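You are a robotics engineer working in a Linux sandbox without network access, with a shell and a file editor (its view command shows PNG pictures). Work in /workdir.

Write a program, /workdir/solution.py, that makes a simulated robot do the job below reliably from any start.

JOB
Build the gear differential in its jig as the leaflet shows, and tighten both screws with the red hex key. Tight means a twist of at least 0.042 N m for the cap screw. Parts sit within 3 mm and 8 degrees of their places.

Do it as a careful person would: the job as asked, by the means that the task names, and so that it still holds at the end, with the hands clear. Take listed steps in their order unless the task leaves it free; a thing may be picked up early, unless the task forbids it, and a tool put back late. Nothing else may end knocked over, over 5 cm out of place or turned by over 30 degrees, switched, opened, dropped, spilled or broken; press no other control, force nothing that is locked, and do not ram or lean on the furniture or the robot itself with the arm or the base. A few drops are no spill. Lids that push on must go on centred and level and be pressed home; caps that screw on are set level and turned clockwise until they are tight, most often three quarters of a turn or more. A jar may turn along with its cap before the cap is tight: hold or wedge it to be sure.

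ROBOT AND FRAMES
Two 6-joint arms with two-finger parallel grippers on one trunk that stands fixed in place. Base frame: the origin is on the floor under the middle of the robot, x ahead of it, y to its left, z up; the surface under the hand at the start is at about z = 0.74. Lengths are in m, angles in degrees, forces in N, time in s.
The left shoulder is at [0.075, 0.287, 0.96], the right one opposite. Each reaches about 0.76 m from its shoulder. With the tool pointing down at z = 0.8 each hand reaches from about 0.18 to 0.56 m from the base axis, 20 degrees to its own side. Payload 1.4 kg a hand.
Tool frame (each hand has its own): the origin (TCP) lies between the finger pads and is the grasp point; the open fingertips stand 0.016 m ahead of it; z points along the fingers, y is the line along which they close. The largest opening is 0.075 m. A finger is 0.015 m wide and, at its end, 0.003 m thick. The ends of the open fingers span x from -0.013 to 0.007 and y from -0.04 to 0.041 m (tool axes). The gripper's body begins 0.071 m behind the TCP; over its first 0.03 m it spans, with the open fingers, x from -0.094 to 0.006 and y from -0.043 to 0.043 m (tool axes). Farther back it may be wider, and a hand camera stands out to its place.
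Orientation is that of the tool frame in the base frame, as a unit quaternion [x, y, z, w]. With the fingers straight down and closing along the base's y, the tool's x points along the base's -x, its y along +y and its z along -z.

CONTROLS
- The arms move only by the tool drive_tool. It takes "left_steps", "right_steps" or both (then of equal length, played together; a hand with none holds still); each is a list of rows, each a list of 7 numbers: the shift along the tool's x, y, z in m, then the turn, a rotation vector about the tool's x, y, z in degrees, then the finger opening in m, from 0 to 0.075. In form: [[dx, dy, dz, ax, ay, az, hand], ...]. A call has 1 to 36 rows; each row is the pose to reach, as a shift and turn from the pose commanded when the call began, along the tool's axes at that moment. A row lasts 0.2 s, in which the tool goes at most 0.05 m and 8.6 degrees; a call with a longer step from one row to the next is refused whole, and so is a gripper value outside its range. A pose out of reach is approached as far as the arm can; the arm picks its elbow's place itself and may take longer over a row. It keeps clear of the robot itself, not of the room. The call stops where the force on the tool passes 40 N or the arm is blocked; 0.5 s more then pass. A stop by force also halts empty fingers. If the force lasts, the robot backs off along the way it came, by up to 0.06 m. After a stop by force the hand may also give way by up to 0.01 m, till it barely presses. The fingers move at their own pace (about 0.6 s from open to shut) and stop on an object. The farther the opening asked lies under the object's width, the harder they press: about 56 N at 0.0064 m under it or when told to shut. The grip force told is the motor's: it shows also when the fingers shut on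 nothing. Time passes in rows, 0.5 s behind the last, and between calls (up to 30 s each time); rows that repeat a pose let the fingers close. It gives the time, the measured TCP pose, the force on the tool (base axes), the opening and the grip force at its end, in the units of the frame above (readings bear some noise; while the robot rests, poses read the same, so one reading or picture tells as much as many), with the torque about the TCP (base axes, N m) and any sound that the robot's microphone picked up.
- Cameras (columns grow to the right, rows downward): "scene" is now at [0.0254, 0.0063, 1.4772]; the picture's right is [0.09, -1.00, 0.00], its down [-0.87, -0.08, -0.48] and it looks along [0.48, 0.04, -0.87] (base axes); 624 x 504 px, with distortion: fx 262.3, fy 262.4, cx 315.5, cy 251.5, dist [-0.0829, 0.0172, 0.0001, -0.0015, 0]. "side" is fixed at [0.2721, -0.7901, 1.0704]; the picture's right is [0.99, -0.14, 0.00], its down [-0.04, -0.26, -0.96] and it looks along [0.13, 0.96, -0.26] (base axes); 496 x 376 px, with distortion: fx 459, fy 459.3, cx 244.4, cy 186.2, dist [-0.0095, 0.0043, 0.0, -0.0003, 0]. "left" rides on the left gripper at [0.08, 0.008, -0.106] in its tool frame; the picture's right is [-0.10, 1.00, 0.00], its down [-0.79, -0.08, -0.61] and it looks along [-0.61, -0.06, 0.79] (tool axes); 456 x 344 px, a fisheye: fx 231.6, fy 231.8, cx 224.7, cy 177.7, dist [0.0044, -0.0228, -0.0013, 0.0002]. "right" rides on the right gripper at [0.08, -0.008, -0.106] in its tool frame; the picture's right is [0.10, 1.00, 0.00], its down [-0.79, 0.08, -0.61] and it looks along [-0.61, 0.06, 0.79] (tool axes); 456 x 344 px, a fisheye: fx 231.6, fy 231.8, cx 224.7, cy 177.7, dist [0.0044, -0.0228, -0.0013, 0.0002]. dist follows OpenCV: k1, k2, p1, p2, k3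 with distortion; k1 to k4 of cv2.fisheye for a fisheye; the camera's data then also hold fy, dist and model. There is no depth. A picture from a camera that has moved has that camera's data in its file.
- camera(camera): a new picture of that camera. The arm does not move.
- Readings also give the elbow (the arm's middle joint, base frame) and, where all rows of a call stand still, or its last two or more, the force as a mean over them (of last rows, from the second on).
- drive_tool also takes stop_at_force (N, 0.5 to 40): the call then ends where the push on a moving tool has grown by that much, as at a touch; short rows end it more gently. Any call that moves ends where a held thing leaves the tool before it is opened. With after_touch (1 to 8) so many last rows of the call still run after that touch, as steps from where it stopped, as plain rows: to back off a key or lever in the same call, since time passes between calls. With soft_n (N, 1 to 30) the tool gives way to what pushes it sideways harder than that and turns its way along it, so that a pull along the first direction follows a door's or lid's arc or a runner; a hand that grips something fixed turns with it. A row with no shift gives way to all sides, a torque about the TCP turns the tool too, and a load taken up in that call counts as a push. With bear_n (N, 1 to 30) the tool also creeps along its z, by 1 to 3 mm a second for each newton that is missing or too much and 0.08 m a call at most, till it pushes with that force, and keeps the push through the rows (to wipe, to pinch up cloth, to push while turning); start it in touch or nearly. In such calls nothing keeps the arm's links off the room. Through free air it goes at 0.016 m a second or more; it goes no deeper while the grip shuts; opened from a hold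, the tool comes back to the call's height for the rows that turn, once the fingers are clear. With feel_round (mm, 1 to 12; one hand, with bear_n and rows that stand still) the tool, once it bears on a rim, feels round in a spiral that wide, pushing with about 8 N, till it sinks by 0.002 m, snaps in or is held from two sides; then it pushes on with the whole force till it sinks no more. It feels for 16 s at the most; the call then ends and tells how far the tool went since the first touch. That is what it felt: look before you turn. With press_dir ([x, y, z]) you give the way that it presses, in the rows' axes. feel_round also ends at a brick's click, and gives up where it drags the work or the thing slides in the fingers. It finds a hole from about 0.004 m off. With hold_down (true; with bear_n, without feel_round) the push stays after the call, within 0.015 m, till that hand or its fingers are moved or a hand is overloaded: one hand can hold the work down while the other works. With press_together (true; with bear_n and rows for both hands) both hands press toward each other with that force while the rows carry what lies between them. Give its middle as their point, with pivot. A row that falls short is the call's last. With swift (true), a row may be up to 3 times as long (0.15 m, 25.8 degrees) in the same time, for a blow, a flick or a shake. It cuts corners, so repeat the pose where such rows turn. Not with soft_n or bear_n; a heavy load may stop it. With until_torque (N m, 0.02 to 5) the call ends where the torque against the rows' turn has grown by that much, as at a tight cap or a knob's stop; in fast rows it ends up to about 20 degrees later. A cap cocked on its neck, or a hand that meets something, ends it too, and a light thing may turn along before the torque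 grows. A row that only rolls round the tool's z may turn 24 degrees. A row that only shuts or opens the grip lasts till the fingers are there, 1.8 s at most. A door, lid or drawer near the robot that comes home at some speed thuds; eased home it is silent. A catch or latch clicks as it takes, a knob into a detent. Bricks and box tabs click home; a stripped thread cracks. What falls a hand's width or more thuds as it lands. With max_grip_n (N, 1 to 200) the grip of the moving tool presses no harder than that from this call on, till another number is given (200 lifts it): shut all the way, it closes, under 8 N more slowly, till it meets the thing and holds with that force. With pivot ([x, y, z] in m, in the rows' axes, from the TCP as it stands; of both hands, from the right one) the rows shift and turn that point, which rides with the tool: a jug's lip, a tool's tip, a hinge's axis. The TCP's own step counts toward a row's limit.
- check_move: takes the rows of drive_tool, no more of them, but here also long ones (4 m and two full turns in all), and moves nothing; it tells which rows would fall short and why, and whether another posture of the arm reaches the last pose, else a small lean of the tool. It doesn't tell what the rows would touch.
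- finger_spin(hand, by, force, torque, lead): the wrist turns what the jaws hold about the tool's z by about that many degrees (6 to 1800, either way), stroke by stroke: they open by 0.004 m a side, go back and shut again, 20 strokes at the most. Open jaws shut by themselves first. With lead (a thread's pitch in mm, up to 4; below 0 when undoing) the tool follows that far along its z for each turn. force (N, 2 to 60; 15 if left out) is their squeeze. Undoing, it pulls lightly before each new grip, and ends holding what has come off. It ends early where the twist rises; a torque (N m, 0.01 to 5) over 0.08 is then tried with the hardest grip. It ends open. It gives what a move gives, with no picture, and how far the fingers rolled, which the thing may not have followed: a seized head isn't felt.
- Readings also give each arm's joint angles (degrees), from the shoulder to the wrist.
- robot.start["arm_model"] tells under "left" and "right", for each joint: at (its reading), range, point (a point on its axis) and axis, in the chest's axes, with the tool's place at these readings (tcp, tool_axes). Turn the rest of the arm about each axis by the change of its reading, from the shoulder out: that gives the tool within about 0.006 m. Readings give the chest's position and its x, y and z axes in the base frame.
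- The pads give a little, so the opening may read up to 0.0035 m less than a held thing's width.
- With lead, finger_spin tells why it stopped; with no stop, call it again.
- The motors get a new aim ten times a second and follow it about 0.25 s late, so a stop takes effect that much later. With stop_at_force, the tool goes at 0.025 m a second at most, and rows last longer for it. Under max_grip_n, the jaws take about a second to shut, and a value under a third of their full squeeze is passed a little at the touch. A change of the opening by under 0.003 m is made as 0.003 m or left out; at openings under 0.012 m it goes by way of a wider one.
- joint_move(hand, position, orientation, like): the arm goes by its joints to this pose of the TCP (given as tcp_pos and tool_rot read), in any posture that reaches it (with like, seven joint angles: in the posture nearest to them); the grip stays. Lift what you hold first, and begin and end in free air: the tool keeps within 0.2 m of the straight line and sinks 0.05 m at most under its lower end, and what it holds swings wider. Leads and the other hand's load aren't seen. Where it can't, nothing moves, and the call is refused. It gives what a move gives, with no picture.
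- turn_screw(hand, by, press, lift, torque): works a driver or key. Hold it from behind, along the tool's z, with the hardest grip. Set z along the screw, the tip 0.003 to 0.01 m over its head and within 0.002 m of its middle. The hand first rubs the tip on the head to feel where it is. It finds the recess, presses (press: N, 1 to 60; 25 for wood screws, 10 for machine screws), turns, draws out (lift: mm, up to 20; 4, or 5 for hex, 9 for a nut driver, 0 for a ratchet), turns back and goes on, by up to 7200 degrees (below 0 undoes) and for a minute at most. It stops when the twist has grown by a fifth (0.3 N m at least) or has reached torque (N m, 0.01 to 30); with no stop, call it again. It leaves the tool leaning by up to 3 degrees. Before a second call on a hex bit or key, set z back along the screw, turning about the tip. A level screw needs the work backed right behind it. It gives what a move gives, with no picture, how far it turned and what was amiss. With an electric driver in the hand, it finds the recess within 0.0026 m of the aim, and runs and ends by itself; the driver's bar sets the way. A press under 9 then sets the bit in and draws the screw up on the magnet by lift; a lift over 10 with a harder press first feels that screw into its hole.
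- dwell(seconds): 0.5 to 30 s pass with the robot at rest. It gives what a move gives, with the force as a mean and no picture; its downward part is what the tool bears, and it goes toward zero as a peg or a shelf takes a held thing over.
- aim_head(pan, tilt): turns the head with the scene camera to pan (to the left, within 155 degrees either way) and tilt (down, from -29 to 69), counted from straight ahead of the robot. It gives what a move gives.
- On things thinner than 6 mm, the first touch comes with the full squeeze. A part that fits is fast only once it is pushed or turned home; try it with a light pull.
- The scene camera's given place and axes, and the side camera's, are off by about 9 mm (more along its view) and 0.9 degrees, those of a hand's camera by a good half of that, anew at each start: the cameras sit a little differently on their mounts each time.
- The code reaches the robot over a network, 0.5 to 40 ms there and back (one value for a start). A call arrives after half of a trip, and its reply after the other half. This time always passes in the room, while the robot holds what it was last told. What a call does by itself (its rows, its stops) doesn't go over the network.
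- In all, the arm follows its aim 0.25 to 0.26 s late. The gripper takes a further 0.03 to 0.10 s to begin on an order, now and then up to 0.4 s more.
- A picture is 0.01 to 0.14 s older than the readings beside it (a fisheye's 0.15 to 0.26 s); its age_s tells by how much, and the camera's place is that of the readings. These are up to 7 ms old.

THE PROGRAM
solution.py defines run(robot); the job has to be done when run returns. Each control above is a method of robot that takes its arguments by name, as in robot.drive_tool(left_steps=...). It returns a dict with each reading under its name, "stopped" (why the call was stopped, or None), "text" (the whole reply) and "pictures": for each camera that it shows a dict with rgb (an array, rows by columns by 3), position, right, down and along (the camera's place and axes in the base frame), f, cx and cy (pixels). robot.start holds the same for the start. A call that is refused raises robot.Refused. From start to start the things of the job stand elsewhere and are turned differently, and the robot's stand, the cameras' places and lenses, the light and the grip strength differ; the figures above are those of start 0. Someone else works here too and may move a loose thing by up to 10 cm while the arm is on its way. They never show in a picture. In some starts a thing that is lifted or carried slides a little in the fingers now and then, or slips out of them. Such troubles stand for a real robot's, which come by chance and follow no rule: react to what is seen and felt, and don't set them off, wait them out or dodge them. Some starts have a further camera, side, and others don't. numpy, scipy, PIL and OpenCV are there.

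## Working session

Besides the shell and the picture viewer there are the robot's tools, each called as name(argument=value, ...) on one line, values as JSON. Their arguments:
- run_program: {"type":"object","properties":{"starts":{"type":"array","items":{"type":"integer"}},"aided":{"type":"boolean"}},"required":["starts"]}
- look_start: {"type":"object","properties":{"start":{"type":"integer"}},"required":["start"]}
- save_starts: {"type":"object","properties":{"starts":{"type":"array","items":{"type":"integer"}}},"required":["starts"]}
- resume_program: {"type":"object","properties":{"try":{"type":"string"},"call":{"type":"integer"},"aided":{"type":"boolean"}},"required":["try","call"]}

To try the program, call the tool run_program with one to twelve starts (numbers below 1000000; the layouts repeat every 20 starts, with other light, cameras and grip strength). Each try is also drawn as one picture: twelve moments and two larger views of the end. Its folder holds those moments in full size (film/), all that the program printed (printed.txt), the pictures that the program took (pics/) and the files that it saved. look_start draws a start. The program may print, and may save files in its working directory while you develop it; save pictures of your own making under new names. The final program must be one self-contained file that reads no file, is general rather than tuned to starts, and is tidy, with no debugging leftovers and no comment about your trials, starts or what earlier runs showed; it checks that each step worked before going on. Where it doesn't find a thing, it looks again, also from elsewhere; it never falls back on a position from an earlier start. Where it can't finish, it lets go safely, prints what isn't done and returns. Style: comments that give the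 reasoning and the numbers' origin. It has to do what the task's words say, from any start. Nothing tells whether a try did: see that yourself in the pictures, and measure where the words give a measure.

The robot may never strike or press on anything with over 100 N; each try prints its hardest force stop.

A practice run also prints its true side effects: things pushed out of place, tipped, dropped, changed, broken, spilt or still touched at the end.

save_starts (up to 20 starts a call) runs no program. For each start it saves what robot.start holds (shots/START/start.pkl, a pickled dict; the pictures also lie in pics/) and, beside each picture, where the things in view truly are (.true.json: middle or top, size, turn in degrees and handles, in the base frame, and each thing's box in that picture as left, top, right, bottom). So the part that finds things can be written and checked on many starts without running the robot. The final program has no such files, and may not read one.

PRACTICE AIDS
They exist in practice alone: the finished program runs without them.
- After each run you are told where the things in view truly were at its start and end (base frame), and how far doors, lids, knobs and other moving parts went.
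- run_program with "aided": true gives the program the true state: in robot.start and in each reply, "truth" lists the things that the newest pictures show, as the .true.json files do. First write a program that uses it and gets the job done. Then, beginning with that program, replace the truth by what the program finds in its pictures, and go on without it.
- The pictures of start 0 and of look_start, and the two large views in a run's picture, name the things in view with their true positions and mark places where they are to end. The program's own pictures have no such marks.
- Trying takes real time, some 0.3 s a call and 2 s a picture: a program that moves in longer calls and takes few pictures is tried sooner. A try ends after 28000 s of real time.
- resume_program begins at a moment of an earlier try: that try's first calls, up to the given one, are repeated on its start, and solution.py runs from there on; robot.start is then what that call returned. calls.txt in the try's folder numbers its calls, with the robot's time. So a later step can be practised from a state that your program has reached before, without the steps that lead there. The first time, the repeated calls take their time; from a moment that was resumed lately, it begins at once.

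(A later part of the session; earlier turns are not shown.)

```bash
cd /workdir; cat src/c_models.py src/dev.py go.py build.sh t44.py; cat src/d_view.py
```

```text
def plate():
    return [box("black", 0, 7.8, 179, 179), box("white", 7.8, 7.85, 179, 179)]


def tube(x, y, top, outer, inner=0):
    at = spot(x, y)
    return [Cone("grey", 7.8, top, outer, at=at)] + [Cone("black", 9, top, inner, at=at, cut=True)] * (inner > 0)


def bolt_circle(paint, z0, z1, r, angles, cut=True):
    return [Cone(paint, z0, z1, r, at=spot(PITCH / MM, 0, 0, a), cut=cut) for a in angles]


def planet(turn):
    at = frame(R=rz(turn * RAD) @ ry(90 * RAD))
    return [Cone("steel", 5, 24.5, 2, at=at), Cone("gold", 7.8, 13.9, 3.2, 7.2, at=at)]


# The kit's dimensions in mm, measured in close pictures. Each part's z is its axis, upward as it is built in;
# the jig and the boards have the base's axes when they stand square to the robot.
PITCH = 22.4 * MM  # radius of the circle of screw holes and dowels
KEY_TUBE = (55, -48)
SHAPES = {
    "jig": Shape([box("blue", 0, 15.2, 83, 118.8), box("grey", 15.2, 42.8, 42.9, 50.6),
                  box("shade", 15.2, 42.8, 20.2, 28.3, cut=True)], 2.5),
    "gear board": Shape(plate() + [box("grey", 7.8, 22.9, 31.3, 39.4, at=spot(-42.1, -42.1)),
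                                   box("shade", 7.9, 22.9, 20.4, 28.6, at=spot(-42.1, -42.1), cut=True)]
                        + tube(-55.2, 55, 38.6, 8.4, 4.5) + tube(42, -38, 19.4, 5.5) + tube(0, 25, 13, 3.6), 3),
    "flange board": Shape(plate() + tube(*KEY_TUBE, 43.4, 7.9, 2.2) + tube(-8.1, -22, 22.6, 4.75, 2.4)
                          + tube(-8.1, -66, 22.6, 4.75, 2.4)
                          + [Cone("dark", 7.8, 16.5, 21.4, at=spot(-45, 45)), Cone("grey", 16.5, 19.3, 15.6, at=spot(-45, 45)),
                             Cone("dark", 7.8, 16, 13.4, at=spot(-58, -25)), Cone("shade", 16, 19.1, 8.6, at=spot(-58, -25))], 3),
    "case": Shape([box("orange", 0, 14.5, 27.6, 19.6), Cone("orange", 14.5, 38.3, 27),
                   Cone("rust", 19.5, 38.3, 17.5, cut=True), Cone("hole", 0, 19.5, 4.4, cut=True)]
                  + [box("rust", 29.5, 38.3, 50.8, 5.2, at=spot(0, 0, 0, a), cut=True) for a in (45, 135)]
                  + bolt_circle("hole", 28, 38.3, 2.4, (0, 180)) + bolt_circle("steel", 38.3, 44, 1.75, (90, 270), False), 1.5),
    "sun": Shape([Cone("steel", 0, 1, 3, 4), Cone("steel", 1, 29.8, 4), Cone("grey", 29.8, 34.1, 14),
                  Cone("grey", 34.1, 38, 14, 7.2)], 1.2),
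    "cross": Shape([box("dark", -3.6, 3.6, 10, 10)] + sum((planet(a) for a in (0, 90, 180, 270)), []), 1.2),
    "gasket": Shape([Cone("green", 0, 1.5, 27.1), Cone("green", 0, 1.5, 17.3, cut=True)]
                    + bolt_circle("hole", 0, 1.5, 2.1, (0, 90, 180, 270)), 1.5),
    "ring": Shape([Cone("dark", 0, 7.2, 28.8), Cone("dark", 7.2, 9.9, 17, 12), Cone("grey", 9.9, 21, 9.7),
                   Cone("black", 0, 21, 4.4, cut=True)] + bolt_circle("black", 0, 7.2, 2.1, (0, 90, 180, 270)), 1.5),
    "bearing": Shape([Cone("steel", 0, 8, 15.9), Cone("cyan", 7.9, 8.02, 14.9), Cone("steel", 7.9, 8.04, 11.7),
                      Cone("shade", 0, 8.04, 10.5, cut=True)], 1.2),
    "cup": Shape([Cone("brass", 0, 22, 8), Cone("hole", 0, 22, 4.3, cut=True), box("hole", 13, 22, 17, 4.8, cut=True)], 1),
    "screw": Shape([Cone("black", 0, 14, 1.7), Cone("dark", 14, 18, 3.1)], 0.8, 70),
    "key": Shape([Cone("steel", 0, 65, 1.75), Cone("red", 65, 78.4, 5.8), box("red", 78.4, 94, 54.5, 13.2)], 1.5),
}
# The key is the one part that stands high, so its room is kept clear until it has been found.
KEY_ROOM = Shape([Cone("red", 8, 104, 30, at=spot(*KEY_TUBE))], 6)
# A finger's cross-sections from its tip back: tool z, back edge (x), inner and outer face (y from the gap).
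FINGER = ((16, -6, 0, 2.7), (-10.3, -29.2, 0.8, 7.6), (-48.3, -62.8, 3.6, 23), (-54, -76, 3.8, 26.6))
FINGER_FRONT = 5.9


def finger_shape(opening, wider=None):
    """Both fingers at an opening, or all that they sweep from there to a wider one."""
    a, b = opening / MM / 2, (wider or opening) / MM / 2
    cuts = [[[(x, s * y, z) for x, y in ((FINGER_FRONT, a + inner), (FINGER_FRONT, b + outer), (back, b + outer), (back, a + inner))]
             for z, back, inner, outer in FINGER] for s in (1, -1)]
    return Shape([Block("finger", c[i] + c[i + 1]) for c in cuts for i in range(3)], 1.5)


# The rest of the hand, a little oversize: slide rails, wrist motors, and the camera on its stalk.
PALM = Shape([box("finger", -101, -54, 102, 128, at=spot(-44, 0)), Cone("finger", -205, -101, 40, at=spot(-44, 0)),
              box("finger", -140, -112, 110, 30, at=spot(30, 0))], 6)
LENS = Shape([box("finger", -34, 3, 50, 50)], 6)
SHAPES["open"] = finger_shape(0.075)
import pickle as _pk, time as _tm, os as _os, io as _io
np.set_printoptions(precision=3,suppress=True,linewidth=170)
SC=np.array([1e3,1e3,1e3,57.3,57.3,57.3])
_out=None
def print(*a,**k):
    global _out
    import builtins,sys
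    if __name__=='lib' or __name__=='__main__' and 'robot_link' not in sys.argv[0]: return builtins.print(*a,**k)
    if _out is None: _out=open('out.txt','w')
    builtins.print(*a,file=_out,flush=True)
class Rec:
    """dev only: logs calls"""
    def __init__(s,robot):
        s.r=robot;s.start=robot.start;s.Refused=robot.Refused;s.f=open('log.pkl','wb');s.n=0;s.tag=None;s.truth={};s.t=0
        s.put('start',{},robot.start)
    def put(s,name,k,r):
        r=dict(r);s.t=r.get('t',s.t)
        if r.get('truth'):
            s.last_truth=r['truth']
            for n in {t['name'] for t in r['truth']}:
                new=[t for t in r['truth'] if t['name']==n]
                old=[o for o in s.truth.get(n,[]) if all(norm(np.array(o['centre'])-t['centre'])>.006 for t in new)]
                s.truth[n]=(new+old)[:2 if n in('sun gear','cap screw') else 1]
        if r.get('pictures'): r['pictures']={c:{**p,'rgb':cv2.imencode('.png',p['rgb'])[1]} for c,p in r['pictures'].items() if c=='scene' or name=='start'}
        _pk.dump((name,k,r,s.tag),s.f);s.f.flush()
    def __getattr__(s,name):
        def f(**k):
            try: r=getattr(s.r,name)(**k)
            except s.Refused as e:
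                print('REFUSED',name,e);raise
            s.n+=1;s.put(name,k,r)
            if name in('finger_spin','turn_screw') or r.get('stopped') or 'bear_n' in k or 'sound' in r.get('text','') or 'out of reach' in r.get('text',''):
                print('  [%d %s] %s | %s'%(s.n,name,(r.get('stopped') or '')[:110],' ; '.join(l for l in r['text'].split('\n') if not l.startswith(('left_','right_','chest','head pan','stopped','t:','truth')))[:200]))
            return r
        return f
def load_log(d):
    L=[];f=open(d+'/log.pkl','rb')
    while True:
        try: e=_pk.load(f)
        except EOFError: break
        for p in (e[2].get('pictures') or {}).values(): p['rgb']=cv2.imdecode(p['rgb'],1)
        L.append(e)
    return L
def rpose(r,h): return frame(r[h+'_tcp_pos'],Rotation.from_quat(r[h+'_tool_rot']).as_matrix())
def down(p,yaw=0,pitch=0,side=0): return frame(p,rz(yaw*RAD)@rx(side*RAD)@ry((180-pitch)*RAD))
class _P(_pk.Pickler):
    def persistent_id(s,o):
        if isinstance(o,type) and globals().get(o.__name__) is o and o.__module__ not in('builtins',) and not o.__module__.startswith(('scipy','numpy')): return 'c:'+o.__name__
        if isinstance(o,Rec): return 'robot'
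        if isinstance(o,Shape):
            for k,v in SHAPES.items():
                if v is o: return 's:'+k
    def reducer_override(s,o):
        if type(o).__name__ in globals() and globals()[type(o).__name__] is type(o) and hasattr(o,'__dict__') and not type(o).__module__.startswith(('scipy','numpy')):
            d=dict(o.__dict__)
            if 'cache' in d: d['cache']={}
            return (_blank_proxy,(type(o),),d)
        return NotImplemented
import copyreg as _cr
_blank_proxy=object.__new__
def dev_dump(o,f): _P(open(f,'wb')).dump(o)
def dev_load(f,robot=None):
    class U(_pk.Unpickler):
        def persistent_load(s,p): return robot if p=='robot' else SHAPES[p[2:]] if p[0]=='s' else globals()[p[2:]]
    return U(open(f,'rb')).load()
_t0=_tm.time()
def dev_mark(cell,name):
    cell.ncalls=cell.robot.n;cell.seen_truth=cell.robot.truth
    dev_dump(cell,'cp_%s.pkl'%name.replace(' ','_'))
    import resource
    print('=== CHECKPOINT',name,'call',cell.robot.n,'t',cell.robot.t,'real %.0f cpu %.0f MB %d'%(_tm.time()-_t0,_tm.process_time(),resource.getrusage(0).ru_maxrss/1024))
def dev_resume(robot,run,name):
    c=dev_load('/workdir/runs/%s/cp_%s.pkl'%(run,name.replace(' ','_')),robot);robot.n=c.ncalls;robot.truth=c.seen_truth
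    return c
def dev_look(cell,hand,view,wanted):
    n=cell.robot.n;o=[]
    for k,v in view.scores.items():
        if v is None: continue
        f=view.last[k];o.append('%s %.2f'%(k,v)+(' %s v%.1f m%.0f'%((f[0]*SC).round(1),f[1],f[2]) if any(t.name==k for t in wanted) or f[2]>25 else ''))
    print(' look',n,hand.name,'|'.join(o),'' if view.steady else 'UNSTEADY')
    _os.makedirs('v',exist_ok=True);held=cell.world.held(hand)
    dev_dump((view,[t.at(t.T.copy()) for t in cell.things.values()],[t.name for t in wanted]+([held.name] if held else []),hand.tool()),'v/%04d.pkl'%n)
TRUE_NAME={'key':'red hex key','case':'differential case','gasket':'gasket','bearing':'hub bearing','ring':'ring gear','cross':'planet cross','sun':'sun gear','cup':'drive cup','screw':'cap screw'}
def dev_off(cell):
    j=cell.robot.truth.get('differential jig');J=cell.things['jig'].T
    if not j: return np.eye(4)
    return frame([*j[0]['centre'][:2],TABLE],rz((j[0]['yaw']+90)*RAD))@inv(J)
def dev_thing(cell,name,tag):
    t=cell.things[name];T=dev_off(cell)@t.T;c=apply(T,t.shape.mid);ts=cell.robot.truth.get(TRUE_NAME[KIND[name]],[])
    o='  THING %s %s %s tilt %.0f yaw %.0f'%(name,tag,(c*1e3).round(1),math.acos(np.clip(T[2,2],-1,1))/RAD,math.atan2(T[1,0],T[0,0])/RAD)
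    if ts:
        u=min(ts,key=lambda u:norm(u['centre']-c));d=(u['centre']-c)*1e3
        o+=' | truth %s tilt %d yaw %d'%(d.round(1),u['tilt'],u['yaw'])+' BAD'*int(norm(d)>3.5 or abs(u['tilt']-math.acos(np.clip(T[2,2],-1,1))/RAD)>6)
    print(o)
def dev_plan(thing,found):
    cost,hand,hold,grip,opening,place=found
    print("plan",thing.name,hand.name,round(cost,2),(hand.joints_for(thing.T@grip,0)/RAD).round(0),(hand.joints_for(place@grip,0)/RAD).round(0),round(opening,3),"lean %.0f"%(math.acos(min(1,abs(grip[2,2])))/RAD),(apply(inv(grip),hold.point)*1e3).round(1),'to',(place[:3,3]*1e3).round(),'tilt %.0f'%hold.tilt(place))
def dev_screw(cell,name):
    p=cell.head(name);o=[t for t in getattr(cell.robot,'last_truth',[]) if t['name']=='red hex key' or t['name']=='cap screw' and norm(np.array(t['centre'][:2])-apply(dev_off(cell),p)[:2])<.01]
    if o: print('    truth',[(t['name'][:3],t['centre'][2],t['yaw'],t['tilt']) for t in o])
ATTEMPTS=4
_att=Builder.attempt
def _attempt(self,step,*a):
    try: return _att(self,step,*a)
    except Trouble as t:
        if isinstance(t,Spoilt) or not (a and a[0] in SCREWS+('bearing',)): raise
        print('SKIPPED',a,t);self.recover()
        if a[0] not in self.things: self.world.put(Thing(a[0],SHAPES[KIND[a[0]]],self.seat(a[0])),spread(1,1))
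Builder.attempt=_attempt
_run=run
def run(robot):
    import traceback
    try: _run(Rec(robot))
    except Exception: print(traceback.format_exc());raise
_put=Rec.put
def _put2(s,name,k,r):
    _put(s,name,k,r)
    if s.t>2600: print('DEV ABORT');raise SystemError('too long')
Rec.put=_put2
#!/bin/bash
# build.sh exp.py : dev build ; build.sh : final build
cd /workdir
if [ -n "$1" ]; then cat src/[a-z]_*.py src/dev.py "$@" > solution.py
else cat src/[a-z]_*.py | grep -v '#dev' > solution.py; fi
python3 -m py_compile solution.py
from lib import *
import sys
HANDLE = Shape([box("red", 77, 95.4, 57.3, 16)], 6)
def crept(view, first, key, tool):
    px = np.stack(np.indices(view.free.shape)[::-1], -1)[::2, ::2].reshape(-1, 2).astype(float)
    px = px[view.usable(px)]
    rays = view.rays(px)
    depth, _, which = trace([Thing("handle", HANDLE, key.T), view.own_f], view.T[:3, 3], rays)
    px, pts = px[which == 0], (view.T[:3, 3] + depth[:, None] * rays)[which == 0]
    pivot = apply(key.T, HOLDS["key"].point)
    ways = np.stack([0 * pts + tool[:3, 0], 0 * pts + tool[:3, 2], np.cross(tool[:3, 1], pts - pivot)])
    flow = np.stack([view.project(pts + 1e-5 * way) - px for way in ways], -1) / 1e-5
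    def red(v, at):
        r, g, _ = np.moveaxis(v.sample(at[None], 1.2)[0], -1, 0)
        return ((r - g) / (r + g + 20)).clip(0.1, 0.45)
    d, was = np.zeros(3), red(first, px)
    for _ in range(12):
        at = px + flow @ d
        slope = np.stack([red(view, at + e) - red(view, at - e) for e in 0.5 * np.eye(2)], -1)
        J, r = np.einsum("ni,nij->nj", slope, flow), was - red(view, at)
        w = 1 / (1 + (r / 0.04) ** 2) / 0.03 ** 2
        info = np.diag(np.array([2 * MM, 2 * MM, 4 * RAD]) ** -2.0)
        H = J.T @ (J * w[:, None]) + info
        d += np.linalg.solve(H, J.T @ (w * r) - info @ d)
    arm = key.T[:3, 3] - pivot
    tip = d[0] * tool[:3, 0] + d[1] * tool[:3, 2] + d[2] * np.cross(tool[:3, 1], arm)
    return d, tip @ tool[:3, :3], np.sqrt(np.mean((flow @ d) ** 2)), len(px), np.sqrt(np.mean(r**2))
run=sys.argv[1];prev=None
for f in sorted(glob.glob('runs/%s/v/*.pkl'%run)):
    i=int(f[-8:-4])
    if i<int(sys.argv[2]) or i>int(sys.argv[3]): continue
    v,th,w,tool=dev_load(f);T={t.name:t for t in th}
    if 'key' not in T or norm(T['key'].T[:3,3]-tool[:3,3])>0.12 or 'key' not in w: continue
    v.own_f=[t for t in v.own if 'fingers' in t.name and norm(t.T-tool)<0.01][0]
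    g=inv(tool)@T['key'].T
    if prev:
        d,tip,m,n,e=crept(v,prev[0],T['key'],tool)
        print(i,'%4.0f'%(heading(T['key'].T)/RAD),(d*[1e3,1e3,57.3]).round(2),'tip',(tip*1e3).round(1)[::2],'px %.2f'%m,n,'%.3f'%e,'| believed',((g-prev[1])[:3,3]*1e3).round(1) if norm(g-prev[1])>1e-3 else '')
    if not prev or m>0.3 or len(sys.argv)>4: prev=v,g
    else: prev=prev[0],g


# ---------------------------------------------------------------------------- pictures and fitting

class View:
    """A picture with its lens and the best known place of its camera (columns right, down, along)."""

    def __init__(self, pic):
        self.rgb = pic["rgb"]
        self.f, self.c = np.array([pic["f"], pic.get("fy", pic["f"])]), np.array([pic["cx"], pic["cy"]])
        self.k = np.array(pic.get("dist", np.zeros(5)), float)
        self.fisheye = pic.get("model") == "fisheye"
        U, _, Vt = np.linalg.svd(np.array([pic["right"], pic["down"], pic["along"]], float).T)
        self.told = frame(pic["position"], U @ Vt)
        self.T = self.told.copy()
        self.free = np.ones(self.rgb.shape[:2], np.uint8)
        self.own = []
        self.gain = np.ones(3, np.float32)
        self.cache = {}

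    def bend(self, a):
        """Picture radius (in focal lengths) of a ray at the angle `a` from the optical axis."""
        k = self.k
        if self.fisheye:
            s = a * a
            return a * (1 + s * (k[0] + s * (k[1] + s * (k[2] + s * k[3]))))
        r = np.tan(np.minimum(a, 1.15))
        return r * (1 + r * r * (k[0] + r * r * k[1]))

    def project(self, pts):
        p = (pts - self.T[:3, 3]) @ self.T[:3, :3]
        r = np.hypot(p[..., 0], p[..., 1]) + 1e-12
        return p[..., :2] * (self.bend(np.minimum(np.arctan2(r, p[..., 2]), 1.5)) / r)[..., None] * self.f + self.c

    def rays(self, px):
        m = (np.asarray(px, float) - self.c) / self.f
        r = np.hypot(m[..., 0], m[..., 1]) + 1e-12
        table = np.linspace(0, 1.5 if self.fisheye else 1.15, 300)
        a = np.interp(r, self.bend(table), table)
        return np.concatenate([m * (np.sin(a) / r)[..., None], np.cos(a)[..., None]], -1) @ self.T[:3, :3].T

    def on_plane(self, px, z):
        d = self.rays(px)
        return self.T[:3, 3] + d * ((z - self.T[2, 3]) / np.minimum(d[..., 2], -0.02))[..., None]

    def usable(self, px):
        h, w = self.free.shape
        x, y = np.rint(px[..., 0]).astype(int), np.rint(px[..., 1]).astype(int)
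        return (x > 2) & (x < w - 3) & (y > 2) & (y < h - 3) & (self.free[y.clip(0, h - 1), x.clip(0, w - 1)] > 0)

    def balance(self):
        """Scales the channels so that the table looks like WOOD, whatever the light and exposure."""
        h, w = self.free.shape
        px = np.stack(np.meshgrid(np.arange(10, w - 10, 5), np.arange(5, h - 10, 5)), -1).reshape(-1, 2)
        c = self.rgb[px[:, 1], px[:, 0]].astype(float) + 1
        warm = np.log(c[:, 0] / c[:, 2])
        wood = (warm > 0.2) & (warm < 0.9) & (c[:, 0] > 60) & (c[:, 1] > 0.7 * c[:, 0]) & self.usable(px)
        if wood.sum() > 50:
            self.gain = (WOOD / np.median(c[wood], 0)).astype(np.float32)
        self.cache = {}

    def smooth(self, blur):
        if blur not in self.cache:
            self.cache[blur] = cv2.GaussianBlur(self.rgb * self.gain, (0, 0), blur)
        return self.cache[blur]

    def sample(self, px, blur=0.6):
        grid = px.reshape(-1, px.shape[-2], 2).astype(np.float32)
        return cv2.remap(self.smooth(blur), grid, None, cv2.INTER_CUBIC if blur < 1 else cv2.INTER_LINEAR,
                         borderMode=cv2.BORDER_REPLICATE).reshape(px.shape[:-1] + (3,))


class Edges:
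    """The edges of one thing that a view should show, with the colour step expected across each."""

    def __init__(self, view, thing, others=(), most=400):
        self.view, self.thing = view, thing
        eye = view.T[:3, 3]
        pts, tan, owner = thing.shape.outline(apply(inv(thing.T), eye))
        pts, tan = apply(thing.T, pts), tan @ thing.T[:3, :3].T
        px = view.project(pts)
        way = view.project(pts + 1e-5 * tan) - px
        # An edge seen nearly end-on tells nothing.
        ok = np.flatnonzero(view.usable(px) & (norm(way, axis=1) * norm(pts - eye, axis=1) > 0.3e-5 * view.f[0]))
        if len(ok) > 2 * most:
            ok = ok[np.linspace(0, len(ok) - 1, 2 * most).astype(int)]
        pts, px, owner, n = pts[ok], px[ok], owner[ok], unit(way[ok] * 1e3)[:, ::-1] * [1, -1]
        scene = [thing] + [t for t in list(others) + view.own if t.name != thing.name]
        probes = view.rays(px[:, None] + np.array([-1.8, -0.15, 0.15, 1.8])[:, None] * n[:, None])
        depth, colour, which = (a.reshape((len(px), 4) + a.shape[1:]) for a in trace(scene, eye, probes.reshape(-1, 3)))
        step = colour[:, 2] - colour[:, 1]
        size = norm(step, axis=1)
        off = depth[:, 1:3] - norm(pts - eye, axis=1)[:, None]
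        ok = (np.abs(off.min(1)) < 3.5 * MM) & (size > thing.shape.contrast) & (which[:, 1:3] == 0).any(1)
        # Two edges closer than the lens's blur push each other's peaks apart, so they count less.
        crowd = (norm(colour[:, 0] - colour[:, 1], axis=1) + norm(colour[:, 3] - colour[:, 2], axis=1)) / (size + 1)
        self.pts, self.px, self.n, self.owner = pts[ok], px[ok], n[ok], owner[ok]
        self.step, self.size, self.clean = unit(step[ok]), size[ok], 1 / (1 + 3 * crowd[ok] ** 2)
        self.rim = (which[ok, 1] != which[ok, 2])
        self.flow = np.stack([view.project(self.pts + 1e-5 * a) - self.px for a in np.eye(3)], -1) / 1e-5

    def motion(self, about):
        """Pixels moved (N x 2 x 6) for a shift of the thing and a turn about the point `about`."""
        return np.concatenate([self.flow, np.cross((self.pts - about)[:, None], self.flow)], -1)

    def response(self, px, blur):
        """From about -1 to 1: how well the picture shows each edge at the pixels `px` (... x N x 2)."""
        d = self.n * max(1.2, blur)
        change = self.view.sample(px + d, blur) - self.view.sample(px - d, blur)
        fit = (change * self.step).sum(-1)
        return np.tanh(fit / (0.3 * self.size + 8)) * np.abs(fit) / (norm(change, axis=-1) + 3)

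    def measure(self, reach):
        """How far across each edge the picture shows it (pixels), and how much to trust that."""
        s = np.arange(-reach - 1, reach + 1.01, 0.5)
        line = self.view.sample(self.px[:, None] + s[:, None] * self.n[:, None])
        change = line[:, 2:] - line[:, :-2]
        fit = (change * self.step[:, None]).sum(-1)
        a, b, c = fit[:, :-2], fit[:, 1:-1], fit[:, 2:]
        good = np.tanh(b / (0.15 * self.size[:, None] + 4)) * (b / (norm(change[:, 1:-1], axis=-1) + 1)) ** 2
        good = good * ((b >= a) & (b > c) & (b > 3))
        i = (good * np.exp(-0.5 * (s[2:-2] / reach) ** 2)).argmax(1)
        j = np.arange(len(i))
        a, b, c = a[j, i], b[j, i], c[j, i]
        return s[2:-2][i] + 0.25 * ((a - c) / np.minimum(a - 2 * b + c, -1e-6)).clip(-1, 1), good[j, i] * self.clean


EDGE_NOISE = 0.6  # pixels; wider than one edge point's scatter, as neighbouring points share their errors


def solve(J, r, w, info, pull, width):
    """Robust least squares for J d = r with a prior (information `info`, centred on `pull`)."""
    d = np.zeros(J.shape[1])
    for scale in (width, width, width * 0.6, width * 0.4, width * 0.25, 0, 0):
        k = w / (1 + ((r - J @ d) / max(scale, 0.5)) ** 2) ** 2 / EDGE_NOISE ** 2
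        H = J.T @ (J * k[:, None]) + info
        d = np.linalg.solve(H, J.T @ (k * r) + info @ pull)
    return d, H


def search(sets, motions, cov, rounds=5, count=400):
    """The offset, within about two deviations `cov` of none, at which the edges match best."""
    rng = np.random.default_rng(0)
    root = np.linalg.cholesky(cov)
    picks = [np.linspace(0, len(e.px) - 1, min(len(e.px), 90)).astype(int) for e in sets]
    thin = []
    for e, k in zip(sets, picks):
        t = object.__new__(Edges)
        t.view, t.px, t.n, t.step, t.size = e.view, e.px[k], e.n[k], e.step[k], e.size[k]
        thin.append(t)
    flows = [m[k] @ root for m, k in zip(motions, picks)]
    reach = math.sqrt(np.mean(np.concatenate([(f ** 2).sum((1, 2)) for f in flows])))
    best, width = np.zeros((1, len(cov))), 1.1
    for _ in range(rounds):
        z = np.r_[best, best[rng.integers(len(best), size=count)] + width * rng.standard_normal((count, len(cov)))]
        blur = min((1, 2, 3, 5, 8), key=lambda b: abs(b - 0.35 * width * reach))
        score = sum(t.response(t.px + np.moveaxis(f @ z.T, -1, 0), blur).sum(1) for t, f in zip(thin, flows))
        score = score / sum(len(k) for k in picks) - 0.004 * (z ** 2).sum(1)
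        best, width = z[np.argsort(-score)[:12]], width * 0.5
    return root @ best[0]


def spread(mm, degrees):
    return np.diag(np.r_[np.broadcast_to(mm, 3) * MM, np.broadcast_to(degrees, 3) * RAD] ** 2)


def agreement(sets):
    """The share of the expected edges that the picture shows within about a pixel."""
    total = hits = 0
    for e in (e for e in sets if len(e.px)):
        r, w = e.measure(2)
        total += e.clean.sum()
        hits += (np.minimum(w * 1.6, e.clean) * np.exp(-(r / 1.1) ** 4)).sum()
    return hits / (total + 2)


def locate_camera(view, marks, others, cov):
    """Moves the view's camera, from a guess with the covariance `cov`, to where the `marks` fit."""
    guess, info = view.T.copy(), np.linalg.inv(cov)
    wide = cov[3:, 3:].trace() + cov[:3, :3].trace() / 0.04 > 0.014 ** 2
    H, sets = info, []
    for reach in (None, 5, 3, 2) if wide else (4, 2):
        sets = [e for e in (Edges(view, t, others) for t in marks) if len(e.px) > 5]
        if not sets:
            return 0.0, cov
        motions = [-e.motion(view.T[:3, 3]) for e in sets]
        if reach is None:
            d = search(sets, motions, cov, 6, 600)
        else:
            J = np.concatenate([np.einsum("ni,nij->nj", e.n, m) for e, m in zip(sets, motions)])
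            r, w = (np.concatenate(a) for a in zip(*(e.measure(reach) for e in sets)))
            d, H = solve(J, r, w, info, gap(guess, view.T), reach)
        view.T = nudge(view.T, d)
    for e in sets:
        e.px = view.project(e.pts)
    return agreement(sets), np.linalg.inv(H)


def fit_thing(thing, views, others, cov, reaches=(None, 3, 2, 2), extra=None):
    """Moves `thing`, from a guess whose centre and turn have the covariance `cov`, to where the views show it.

    Returns the share of its edges that the views show there and the covariance that is left.
    """
    pivot = frame(thing.shape.mid)
    guess, info = thing.T @ pivot, np.linalg.inv(cov)
    H, sets = info, []
    for reach in reaches:
        sets = [e for e in (Edges(v, thing, others) for v in views) if len(e.px) > 3]
        if not sets:
            return 0.0, cov
        now = thing.T @ pivot
        motions = [e.motion(now[:3, 3]) for e in sets]
        if reach is None:
            d = search(sets, motions, cov, 4, 200)
        else:
            J = np.concatenate([np.einsum("ni,nij->nj", e.n, m) for e, m in zip(sets, motions)])
            r, w = (np.concatenate(a) for a in zip(*(e.measure(reach) for e in sets)))
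            d, H = solve(J, r, w, info, gap(guess, now), reach)
        thing.T = nudge(now, d) @ inv(pivot)
    for e, m in zip(sets, motions):
        e.px = e.px + m @ d
    return agreement(sets), np.linalg.inv(H)
```

```bash
cd /workdir; sed -n 236,282p src/h_find.py; cat t26.py t27.py; cat ks.py
```

```text
        for clue in clues:
            eye = clue.view.T[:3, 3]
            ray, axes, span = unit(point - eye), across(point - eye), 3 * reach + 12
            pts = point + cell * (np.stack(np.indices((2 * span + 1,) * 2), -1) - span) @ axes
            seen, bright = clue.at(clue.evidence(LOOKS[kind]), pts), clue.at(clue.tones[..., 0].copy(), pts)
            bright = seen.clip(0) * (bright - (bright * seen.clip(0)).sum() / (seen.clip(0).sum() + 1e-6)).clip(-1, 1)
            windows = np.lib.stride_tricks.sliding_window_view(np.dstack([seen, bright]), (25, 25), (0, 1)).reshape(-1, 1250)
            masks = np.zeros((len(turns), 2, 625), np.float32)
            for mask, R in zip(masks, turns):
                order = np.argsort(-grains @ (ray @ R))
                cells = np.rint(grains[order] @ (axes @ R / cell).T + 12).astype(int) @ [25, 1]
                mask[0, cells], mask[1, cells] = 1, light[order]
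                mask[1] -= mask[0] * mask[1].sum() / mask[0].sum()
            weight, seen_as = norm(point - eye) ** -2, np.r_[axes * norm(point - eye) / cell, [ray]]
            offsets = seen_as @ shifts.T
            for row, rest, match in zip(total, rests, masks.reshape(-1, 1250) @ windows.T):
                places = offsets + (seen_as @ (rest - eye))[:, None]
                u, v = (places[:2] / places[2] + 3 * reach + 0.5).astype(int).clip(0, 6 * reach)
                row += weight * match[u * (6 * reach + 1) + v]
            area += weight * masks[:, 0].sum(1).mean()
        best = total.max(1) / area
        best += 0.25 - max(0.1, best.max())
        while best.max() > 0:
            # Most parts stand upright, so that is tried first.
            i = (best + (turns[:, 2, 2] > 0.999) * (best > 0)).argmax()
            yield frame(rests[i] + shifts[total[i].argmax()], turns[i]) @ frame(-anchor)
            ways = turns[:, :, 2] @ turns[i][:, 2]
            best[(np.abs(ways) if kind in REVERSIBLE else ways) > (0.98 if turns[i, 2, 2] > 0.999 else 0.93)] = 0

    def lying_cup(self, point, clues):
        """The cup's pose if it lies near `point`.

        Brass mirrors what is round it and has no one colour, but each colour on its mantle runs the mantle's whole
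        length, unless the slot breaks it.
        """
        shape, rng = SHAPES["cup"], np.random.default_rng(0)
        radius, sines, lengths = shape.hi[0], np.linspace(-0.9, 0.9, 10)[:, None], np.linspace(-10, 10, 9)[:, None] * MM

        def stripes(tries):
            axes, total = np.c_[np.cos(tries[:, 3]), np.sin(tries[:, 3]), 0 * tries[:, 3]][:, None], 0
            for clue in clues:
                side = unit(np.cross(axes, clue.view.T[:3, 3] - point))
                girth = tries[:, None, :3] + radius * (sines * side + np.sqrt(1 - sines ** 2) * np.cross(side, axes))
                tint = clue.at(clue.tint * clue.valid[..., None], girth[:, :, None] + lengths * axes[:, None])
                total = total + norm(tint.mean(2), axis=-1).mean(1) / norm(clue.view.T[:3, 3] - point)
            return total

# kinematic mock of the whole job, vision stubbed
import lib
from t23 import *
import types,builtins,traceback,time as _tm
G=lib.__dict__
class Mock:
    class Refused(Exception): pass
    def __init__(s,c):
        s.c=c;s.q={h.name:h.q.copy() for h in c.hands};s.cmd={h.name:h.chain.fk(h.q) for h in c.hands};s.op={h.name:.075 for h in c.hands};s.n=0;s.t=0;s.pics=0;s.truth={}
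    def reply(s):
        r={'stopped':None,'text':''};s.n+=1
        for h in s.c.hands:
            T=h.chain.fk(s.q[h.name]);n=h.name
            r.update({n+'_tcp_pos':T[:3,3],n+'_tool_rot':Rotation.from_matrix(T[:3,:3]).as_quat(),n+'_joint angles':h.chain.reading(s.q[n]),n+'_ft_force':[0,0,0],n+'_wrist_torque':[0,0,0],n+'_opening':s.op[n]})
        return r
    def go(s,h,T):
        q=h.chain.ik(T)
        if q is None: return False
        ok=(q>=h.chain.lo-1e-3).all() and (q<=h.chain.hi+1e-3).all()
        b=h.BAND*.85;s.q[h.name]=np.clip(s.q[h.name],q-b,q+b);return ok
    def joint_move(s,hand,position,like,orientation):
        s.cmd[hand]=frame(position,Rotation.from_quat(orientation).as_matrix());s.t+=1;return s.reply()
    def drive_tool(s,**k):
        ok=True
        for h in s.c.hands:
            rows=k.get(h.name+'_steps')
            if rows:
                assert len(rows)<=36
                for r in rows:
                    T=s.cmd[h.name]@frame(r[:3],rot(np.array(r[3:6])*RAD));ok&=s.go(h,T)
                s.cmd[h.name]=T;s.op[h.name]=rows[-1][6] or h.hold.width-.001;s.t+=.2*len(rows)+.5
        r=s.reply()
        if not ok: r['text']='out of reach'
        return r
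class V:
    steady=True;cache={}
    def __init__(s,c): s.scores={n:.6 for n in c.things}
def run1(s,verbose):
    c=cell(s)
    if len(c.things)<14: return builtins.print('incomplete',len(c.things))
    m=c.robot=c.left.robot=c.right.robot=Mock(c);c.table=np.array([[.1,-.6],[.8,-.6],[.8,.6],[.1,.6]])
    G['Hand'].STIFFNESS=1e9
    if G['YIELD']: G['SOCKET']=1e-5;G['YIELD']=0.;G['SCREW_RUN']=.0008;_pr=G['Hand'].press_round;G['Hand'].press_round=lambda h,T,p,a,b,f:_pr(h,lifted(T,-f*.00005),p,a,b,f);_fe=G['Tightener'].feel;G['Tightener'].feel=lambda *a:(_fe(*a),-1e-5*Z)[1]
    def look(hand,*w): m.pics+=1;return V(c)
    c.look=look;c.seek=lambda names,*a:{n:1 for n in names}
    c.world.measure=lambda *a:.6;G['slid']=lambda *a:None;G['fit_thing']=lambda t,v,sc,cov,*a:(.6,cov)
    V.usable=lambda *a:False;V.project=lambda *a:0
    def pr(*a,**k):
        t=' '.join(map(str,a))
        if verbose or t.startswith(('plan','   rest','sweep','route','glide')) or 'trying' in t or 'hover 1' in t: builtins.print(t[:200],flush=True)
        if t.startswith('sweep') and verbose: builtins.print((c.right.band/RAD).round(2),(c.right.q/RAD).round())
        if t.startswith('     ') and verbose: builtins.print((c.right.q/RAD).round(2))
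        if t.startswith('   misses'): G['TIGHT']=-9 if float(t.split()[-1])>.7 and G['TIGHT']>0 else 1.1*RAD
    G['print']=pr;G['dev_thing']=G['dev_screw']=lambda *a:None
    G['dev_mark']=lambda c,n:builtins.print('== %s calls %d pics %d t %.0f cpu %.0f'%(n,m.n,m.pics,m.t,_tm.process_time()),flush=True)
    _b=c.behold
    def behold(hand,point,course,slope,d,*w,**k):
        try: return _b(hand,point,course,slope,d,*w,**k)
        finally:
            if k: builtins.print('behold',hand.name,round(course),(hand.q/RAD).round(),(c.other(hand).q/RAD).round(),getattr(c,'dbg',0))
    c.behold=behold
    try: c.build();c.tidy()
    except Exception: traceback.print_exc()
for s in sys.argv[1:]:
    builtins.print('#### layout',s);run1(int(s.rstrip('v')),s.endswith('v'))
# kinematic mock with rendered hand pictures: python3 t27.py LAYOUT [event:name ...]  events: slide drop move
import lib
from t23 import *
import builtins,traceback,time as _tm
G=lib.__dict__
class Mock:
    class Refused(Exception): pass
    def __init__(s,n,events):
        s.w=w=cell(n);s.start=w.robot.start;s.ev=events;s.rng=np.random.default_rng(n);s.H={h.name:h for h in w.hands}
        for h in w.hands: h.fix[:6]=s.rng.normal(0,.02,6);h.read(s.start)
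        s.cmd={h.name:h.chain.fk(h.q) for h in w.hands};s.n=s.t=s.pics=0;s.truth={};s.held={};s.rays={};s.turn=0
    def reply(s):
        r={'stopped':None,'text':''};s.n+=1
        for n,h in s.H.items():
            T=h.chain.fk(h.q)
            r.update({n+'_tcp_pos':T[:3,3],n+'_tool_rot':Rotation.from_matrix(T[:3,:3]).as_quat(),n+'_joint angles':h.chain.reading(h.q),n+'_ft_force':[0,0,0],n+'_wrist_torque':[0,0,0],n+'_opening':h.opening})
        return r
    def aim_head(s,**k): return s.reply()
    dwell=aim_head
    def camera(s,camera):
        p=dict(s.start['pictures'][camera]);s.pics+=1
        if camera!='scene':
            h=s.H[camera];v=View(p);v.T=np.eye(4)
            if camera not in s.rays: s.rays[camera]=v.rays(np.stack(np.meshgrid(np.arange(456),np.arange(260)),-1).reshape(-1,2))
            T=h.tool()@h.eye();im=np.zeros((344,456,3),np.float32)
            im[:260]=trace(s.w.world.scene(h)+s.w.walls,T[:3,3],s.rays[camera]@T[:3,:3].T)[1].reshape(260,456,3)
            p['rgb']=(cv2.GaussianBlur(im,(0,0),.9)+s.rng.normal(0,1.5,im.shape)).clip(0,255).astype(np.uint8)
        return {'pictures':{camera:p}}
    def joint_move(s,hand,position,like,orientation):
        s.cmd[hand]=frame(position,Rotation.from_quat(orientation).as_matrix());s.t+=1;return s.reply()
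    def land(s,t,xy=None):
        if xy is not None: t.T=lifted(t.T,np.r_[xy-t.centre()[:2],0])
        z=TABLE+.0078*any(s.w.things[m].distance(np.r_[t.centre()[:2],TABLE+.004])<0 for m in MARKS[1:]);t.T=lifted(t.T,z-lowest(t))
    def jaws(s,h,o):
        n=h.name;W=s.w
        if o==0 and n not in s.held:
            p=apply(h.tool(),[0,0,.008]);t=min((t for t in W.things.values() if t.name in HOLDS),key=lambda t:norm(apply(t.T,HOLDS[t.name].point)-p))
            if norm(apply(t.T,HOLDS[t.name].point)-p)<.016: s.held[n]=[t,inv(h.tool())@t.T,0];o=HOLDS[t.name].width-.001
        elif o==0: return
        elif n in s.held:
            t=s.held.pop(n)[0];hold=HOLDS[t.name]
            for nm in FITS:
                S=W.seat(nm)
                if KIND[nm]==KIND[t.name] and norm(S[:2,3]-t.T[:2,3])<.003 and S[2,2]*t.T[2,2]>.9:
                    builtins.print('MOCK seated',t.name,'as',nm,(gap(t.T,S)*SC).round(1));t.T=turned(S,S[:3,3],heading(t.T)-heading(S));break
            else:
                if t.name=='key': t.T=lifted(t.T,-.01)
                else:
                    if hold.tilt(t.T)<hold.sway+4: t.T=frame(t.T[:3,3],rz(heading(t.T))@hold.upright)
                    s.land(t)
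        if abs(o-h.opening)>1e-5: h.opening,h.fingers=o,finger_shape(o)
    def drive_tool(s,**k):
        ok=True
        for n,h in s.H.items():
            rows=k.get(n+'_steps')
            if not rows: continue
            assert len(rows)<=36
            for r in rows:
                T=s.cmd[n]@frame(r[:3],rot(np.array(r[3:6])*RAD));q=h.chain.ik(T)
                if q is None or (q<h.chain.lo-1e-3).any() or (q>h.chain.hi+1e-3).any(): ok=False;continue
                h.q=np.clip(h.q,q-h.BAND*.85,q+h.BAND*.85)
            s.cmd[n]=T;s.t+=.2*len(rows)+.5
            if n in s.held:
                e=s.held[n];t=e[0];e[2]+=1
                if e[2]==2 and 'slide:'+t.name in s.ev:
                    s.ev.remove('slide:'+t.name);e[1]=frame([.0015,0,.002],ry(6*RAD))@e[1];builtins.print('MOCK slide',t.name)
                t.T=h.tool()@e[1]
                if e[2]==2 and 'drop:'+t.name in s.ev:
                    s.ev.remove('drop:'+t.name);del s.held[n];h.opening=0.;h.fingers=finger_shape(0);builtins.print('MOCK drop',t.name)
                    t.T=frame(t.T[:3,3],rz(s.rng.uniform(0,6))@rx({'sun':72,'screw':84,'cup':90,'case':88,'key':90}.get(KIND[t.name],0)*RAD)@rz(0 if t.name!='key' else 0));s.land(t,s.w.free_spots(t.name)[0][:2])
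            elif rows[-1][6]<.075:
                for e in [e for e in s.ev if e.startswith('move:')]:
                    t=s.w.things[e[5:]]
                    if norm(t.centre()-h.tool()[:3,3])<.07 and s.w.done_==e[5:]:
                        s.ev.remove(e);s.land(t,s.w.free_spots(t.name)[0][:2]);builtins.print('MOCK move',t.name,t.centre())
            if 'max_grip_n' in k or rows[-1][6]>0: s.jaws(h,rows[-1][6])
        r=s.reply()
        if not ok: r['text']='out of reach'
        return r
m=Mock(int(sys.argv[1]),[e.replace('_',' ') for e in sys.argv[2:]]);W=m.w;W.table=np.array([[.12,-.65],[.85,-.65],[.85,.65],[.12,.65]])
G['level']=lambda *a:None;G['furniture']=lambda v:(W.table,[W.things[n].at(W.things[n].T.copy()) for n in MARKS],W.walls)
G['Hand'].STIFFNESS=1e9;G['SOCKET']=1e-5;G['YIELD']=0.;G['SCREW_RUN']=.0008;_pr=G['Hand'].press_round;G['Hand'].press_round=lambda h,T,p,a,b,f:_pr(h,lifted(T,-f*.00005),p,a,b,f);_fe=G['Tightener'].feel;G['Tightener'].feel=lambda *a:(_fe(*a),-1e-5*Z)[1]
def pr(*a,**k):
    t=' '.join(map(str,a));builtins.print(t[:200],flush=True)
    if t.startswith('   misses'): G['TIGHT']=-9 if float(t.split()[-1])>.7 and G['TIGHT']>0 else 1.1*RAD
G['print']=pr;G['dev_look']=G['dev_screw']=lambda *a:None
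def thing(c,n,tag): builtins.print('THING',n,tag,min(((gap(c.things[n].T@frame(t.shape.mid),t.T@frame(t.shape.mid))*SC).round(1) for t in W.things.values() if KIND[t.name]==KIND[n]),key=lambda g:norm(g[:3])))
G['dev_thing']=thing
def mark(c,n):
    L=['stock']+list(FITS)+[0];W.done_=L[L.index(n)+1] if n in L else 'bearing' if n=='key back' else 0
    builtins.print('== %s calls %d pics %d t %.0f cpu %.0f'%(n,m.n,m.pics,m.t,_tm.process_time()),flush=True)
G['dev_mark']=mark;W.done_=0
G['run'](m)
import sys,re
f='runs/%s/out.txt'%sys.argv[1];lo=int(sys.argv[2]) if len(sys.argv)>2 else 0;hi=int(sys.argv[3]) if len(sys.argv)>3 else 999
def num(s): return [float(x) for x in s.split()]
def j(s): return ','.join('%.1f'%x for x in num(s))
n=0;line='';rows=[];on=False
def out():
    global line,rows
    if line and lo<=n<hi: print(line,' '.join('%.1f,%.1f,%.1f%s'%(*a[0],'' if a[2] else '!') for a in rows[:1]+rows[1:][::-2][::-1]),'lag %.1f'%max(a[1] for a in rows) if rows else '',tail)
    line='';rows=[]
for l in open(f):
    on|=l.startswith('plan key')
    if not on: continue
    if l.startswith(('sweep','SKIP','Stopped','plan key','=== ')) or 'trying again' in l or 'observed' in l or 'REFUSED' in l or 'glide off' in l:
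        out()
        if lo<=n<hi: print(re.sub(r' +',' ',l.strip())[:130])
    m=re.match(r' feel +(\S+) +(\S+) head \[(.*?)\] shift \[(.*?)\] hover \[(.*?)\] off \[(.*?)\]',l)
    if m: out();n+=1;tail='';line='%d a%s h%s s%s hv%s OFF %s |'%(n,m[1],j(m[3]),j(m[4])[:-4],j(m[5]),j(m[6]));continue
    if line:
        m=re.match(r'\s+(-?\d+) \[(.*?)\] lag (\S+) ex (\S+) (in)?',l)
        if m: rows.append((num(m[2]),float(m[3]),bool(m[5])))
        if l.startswith('    truth'): tail=' '.join('%s %d/%d/%d'%(a[0][0],round(a[1]*1000)-800,a[2],a[3]) for a in eval(l[10:]))
out()
```

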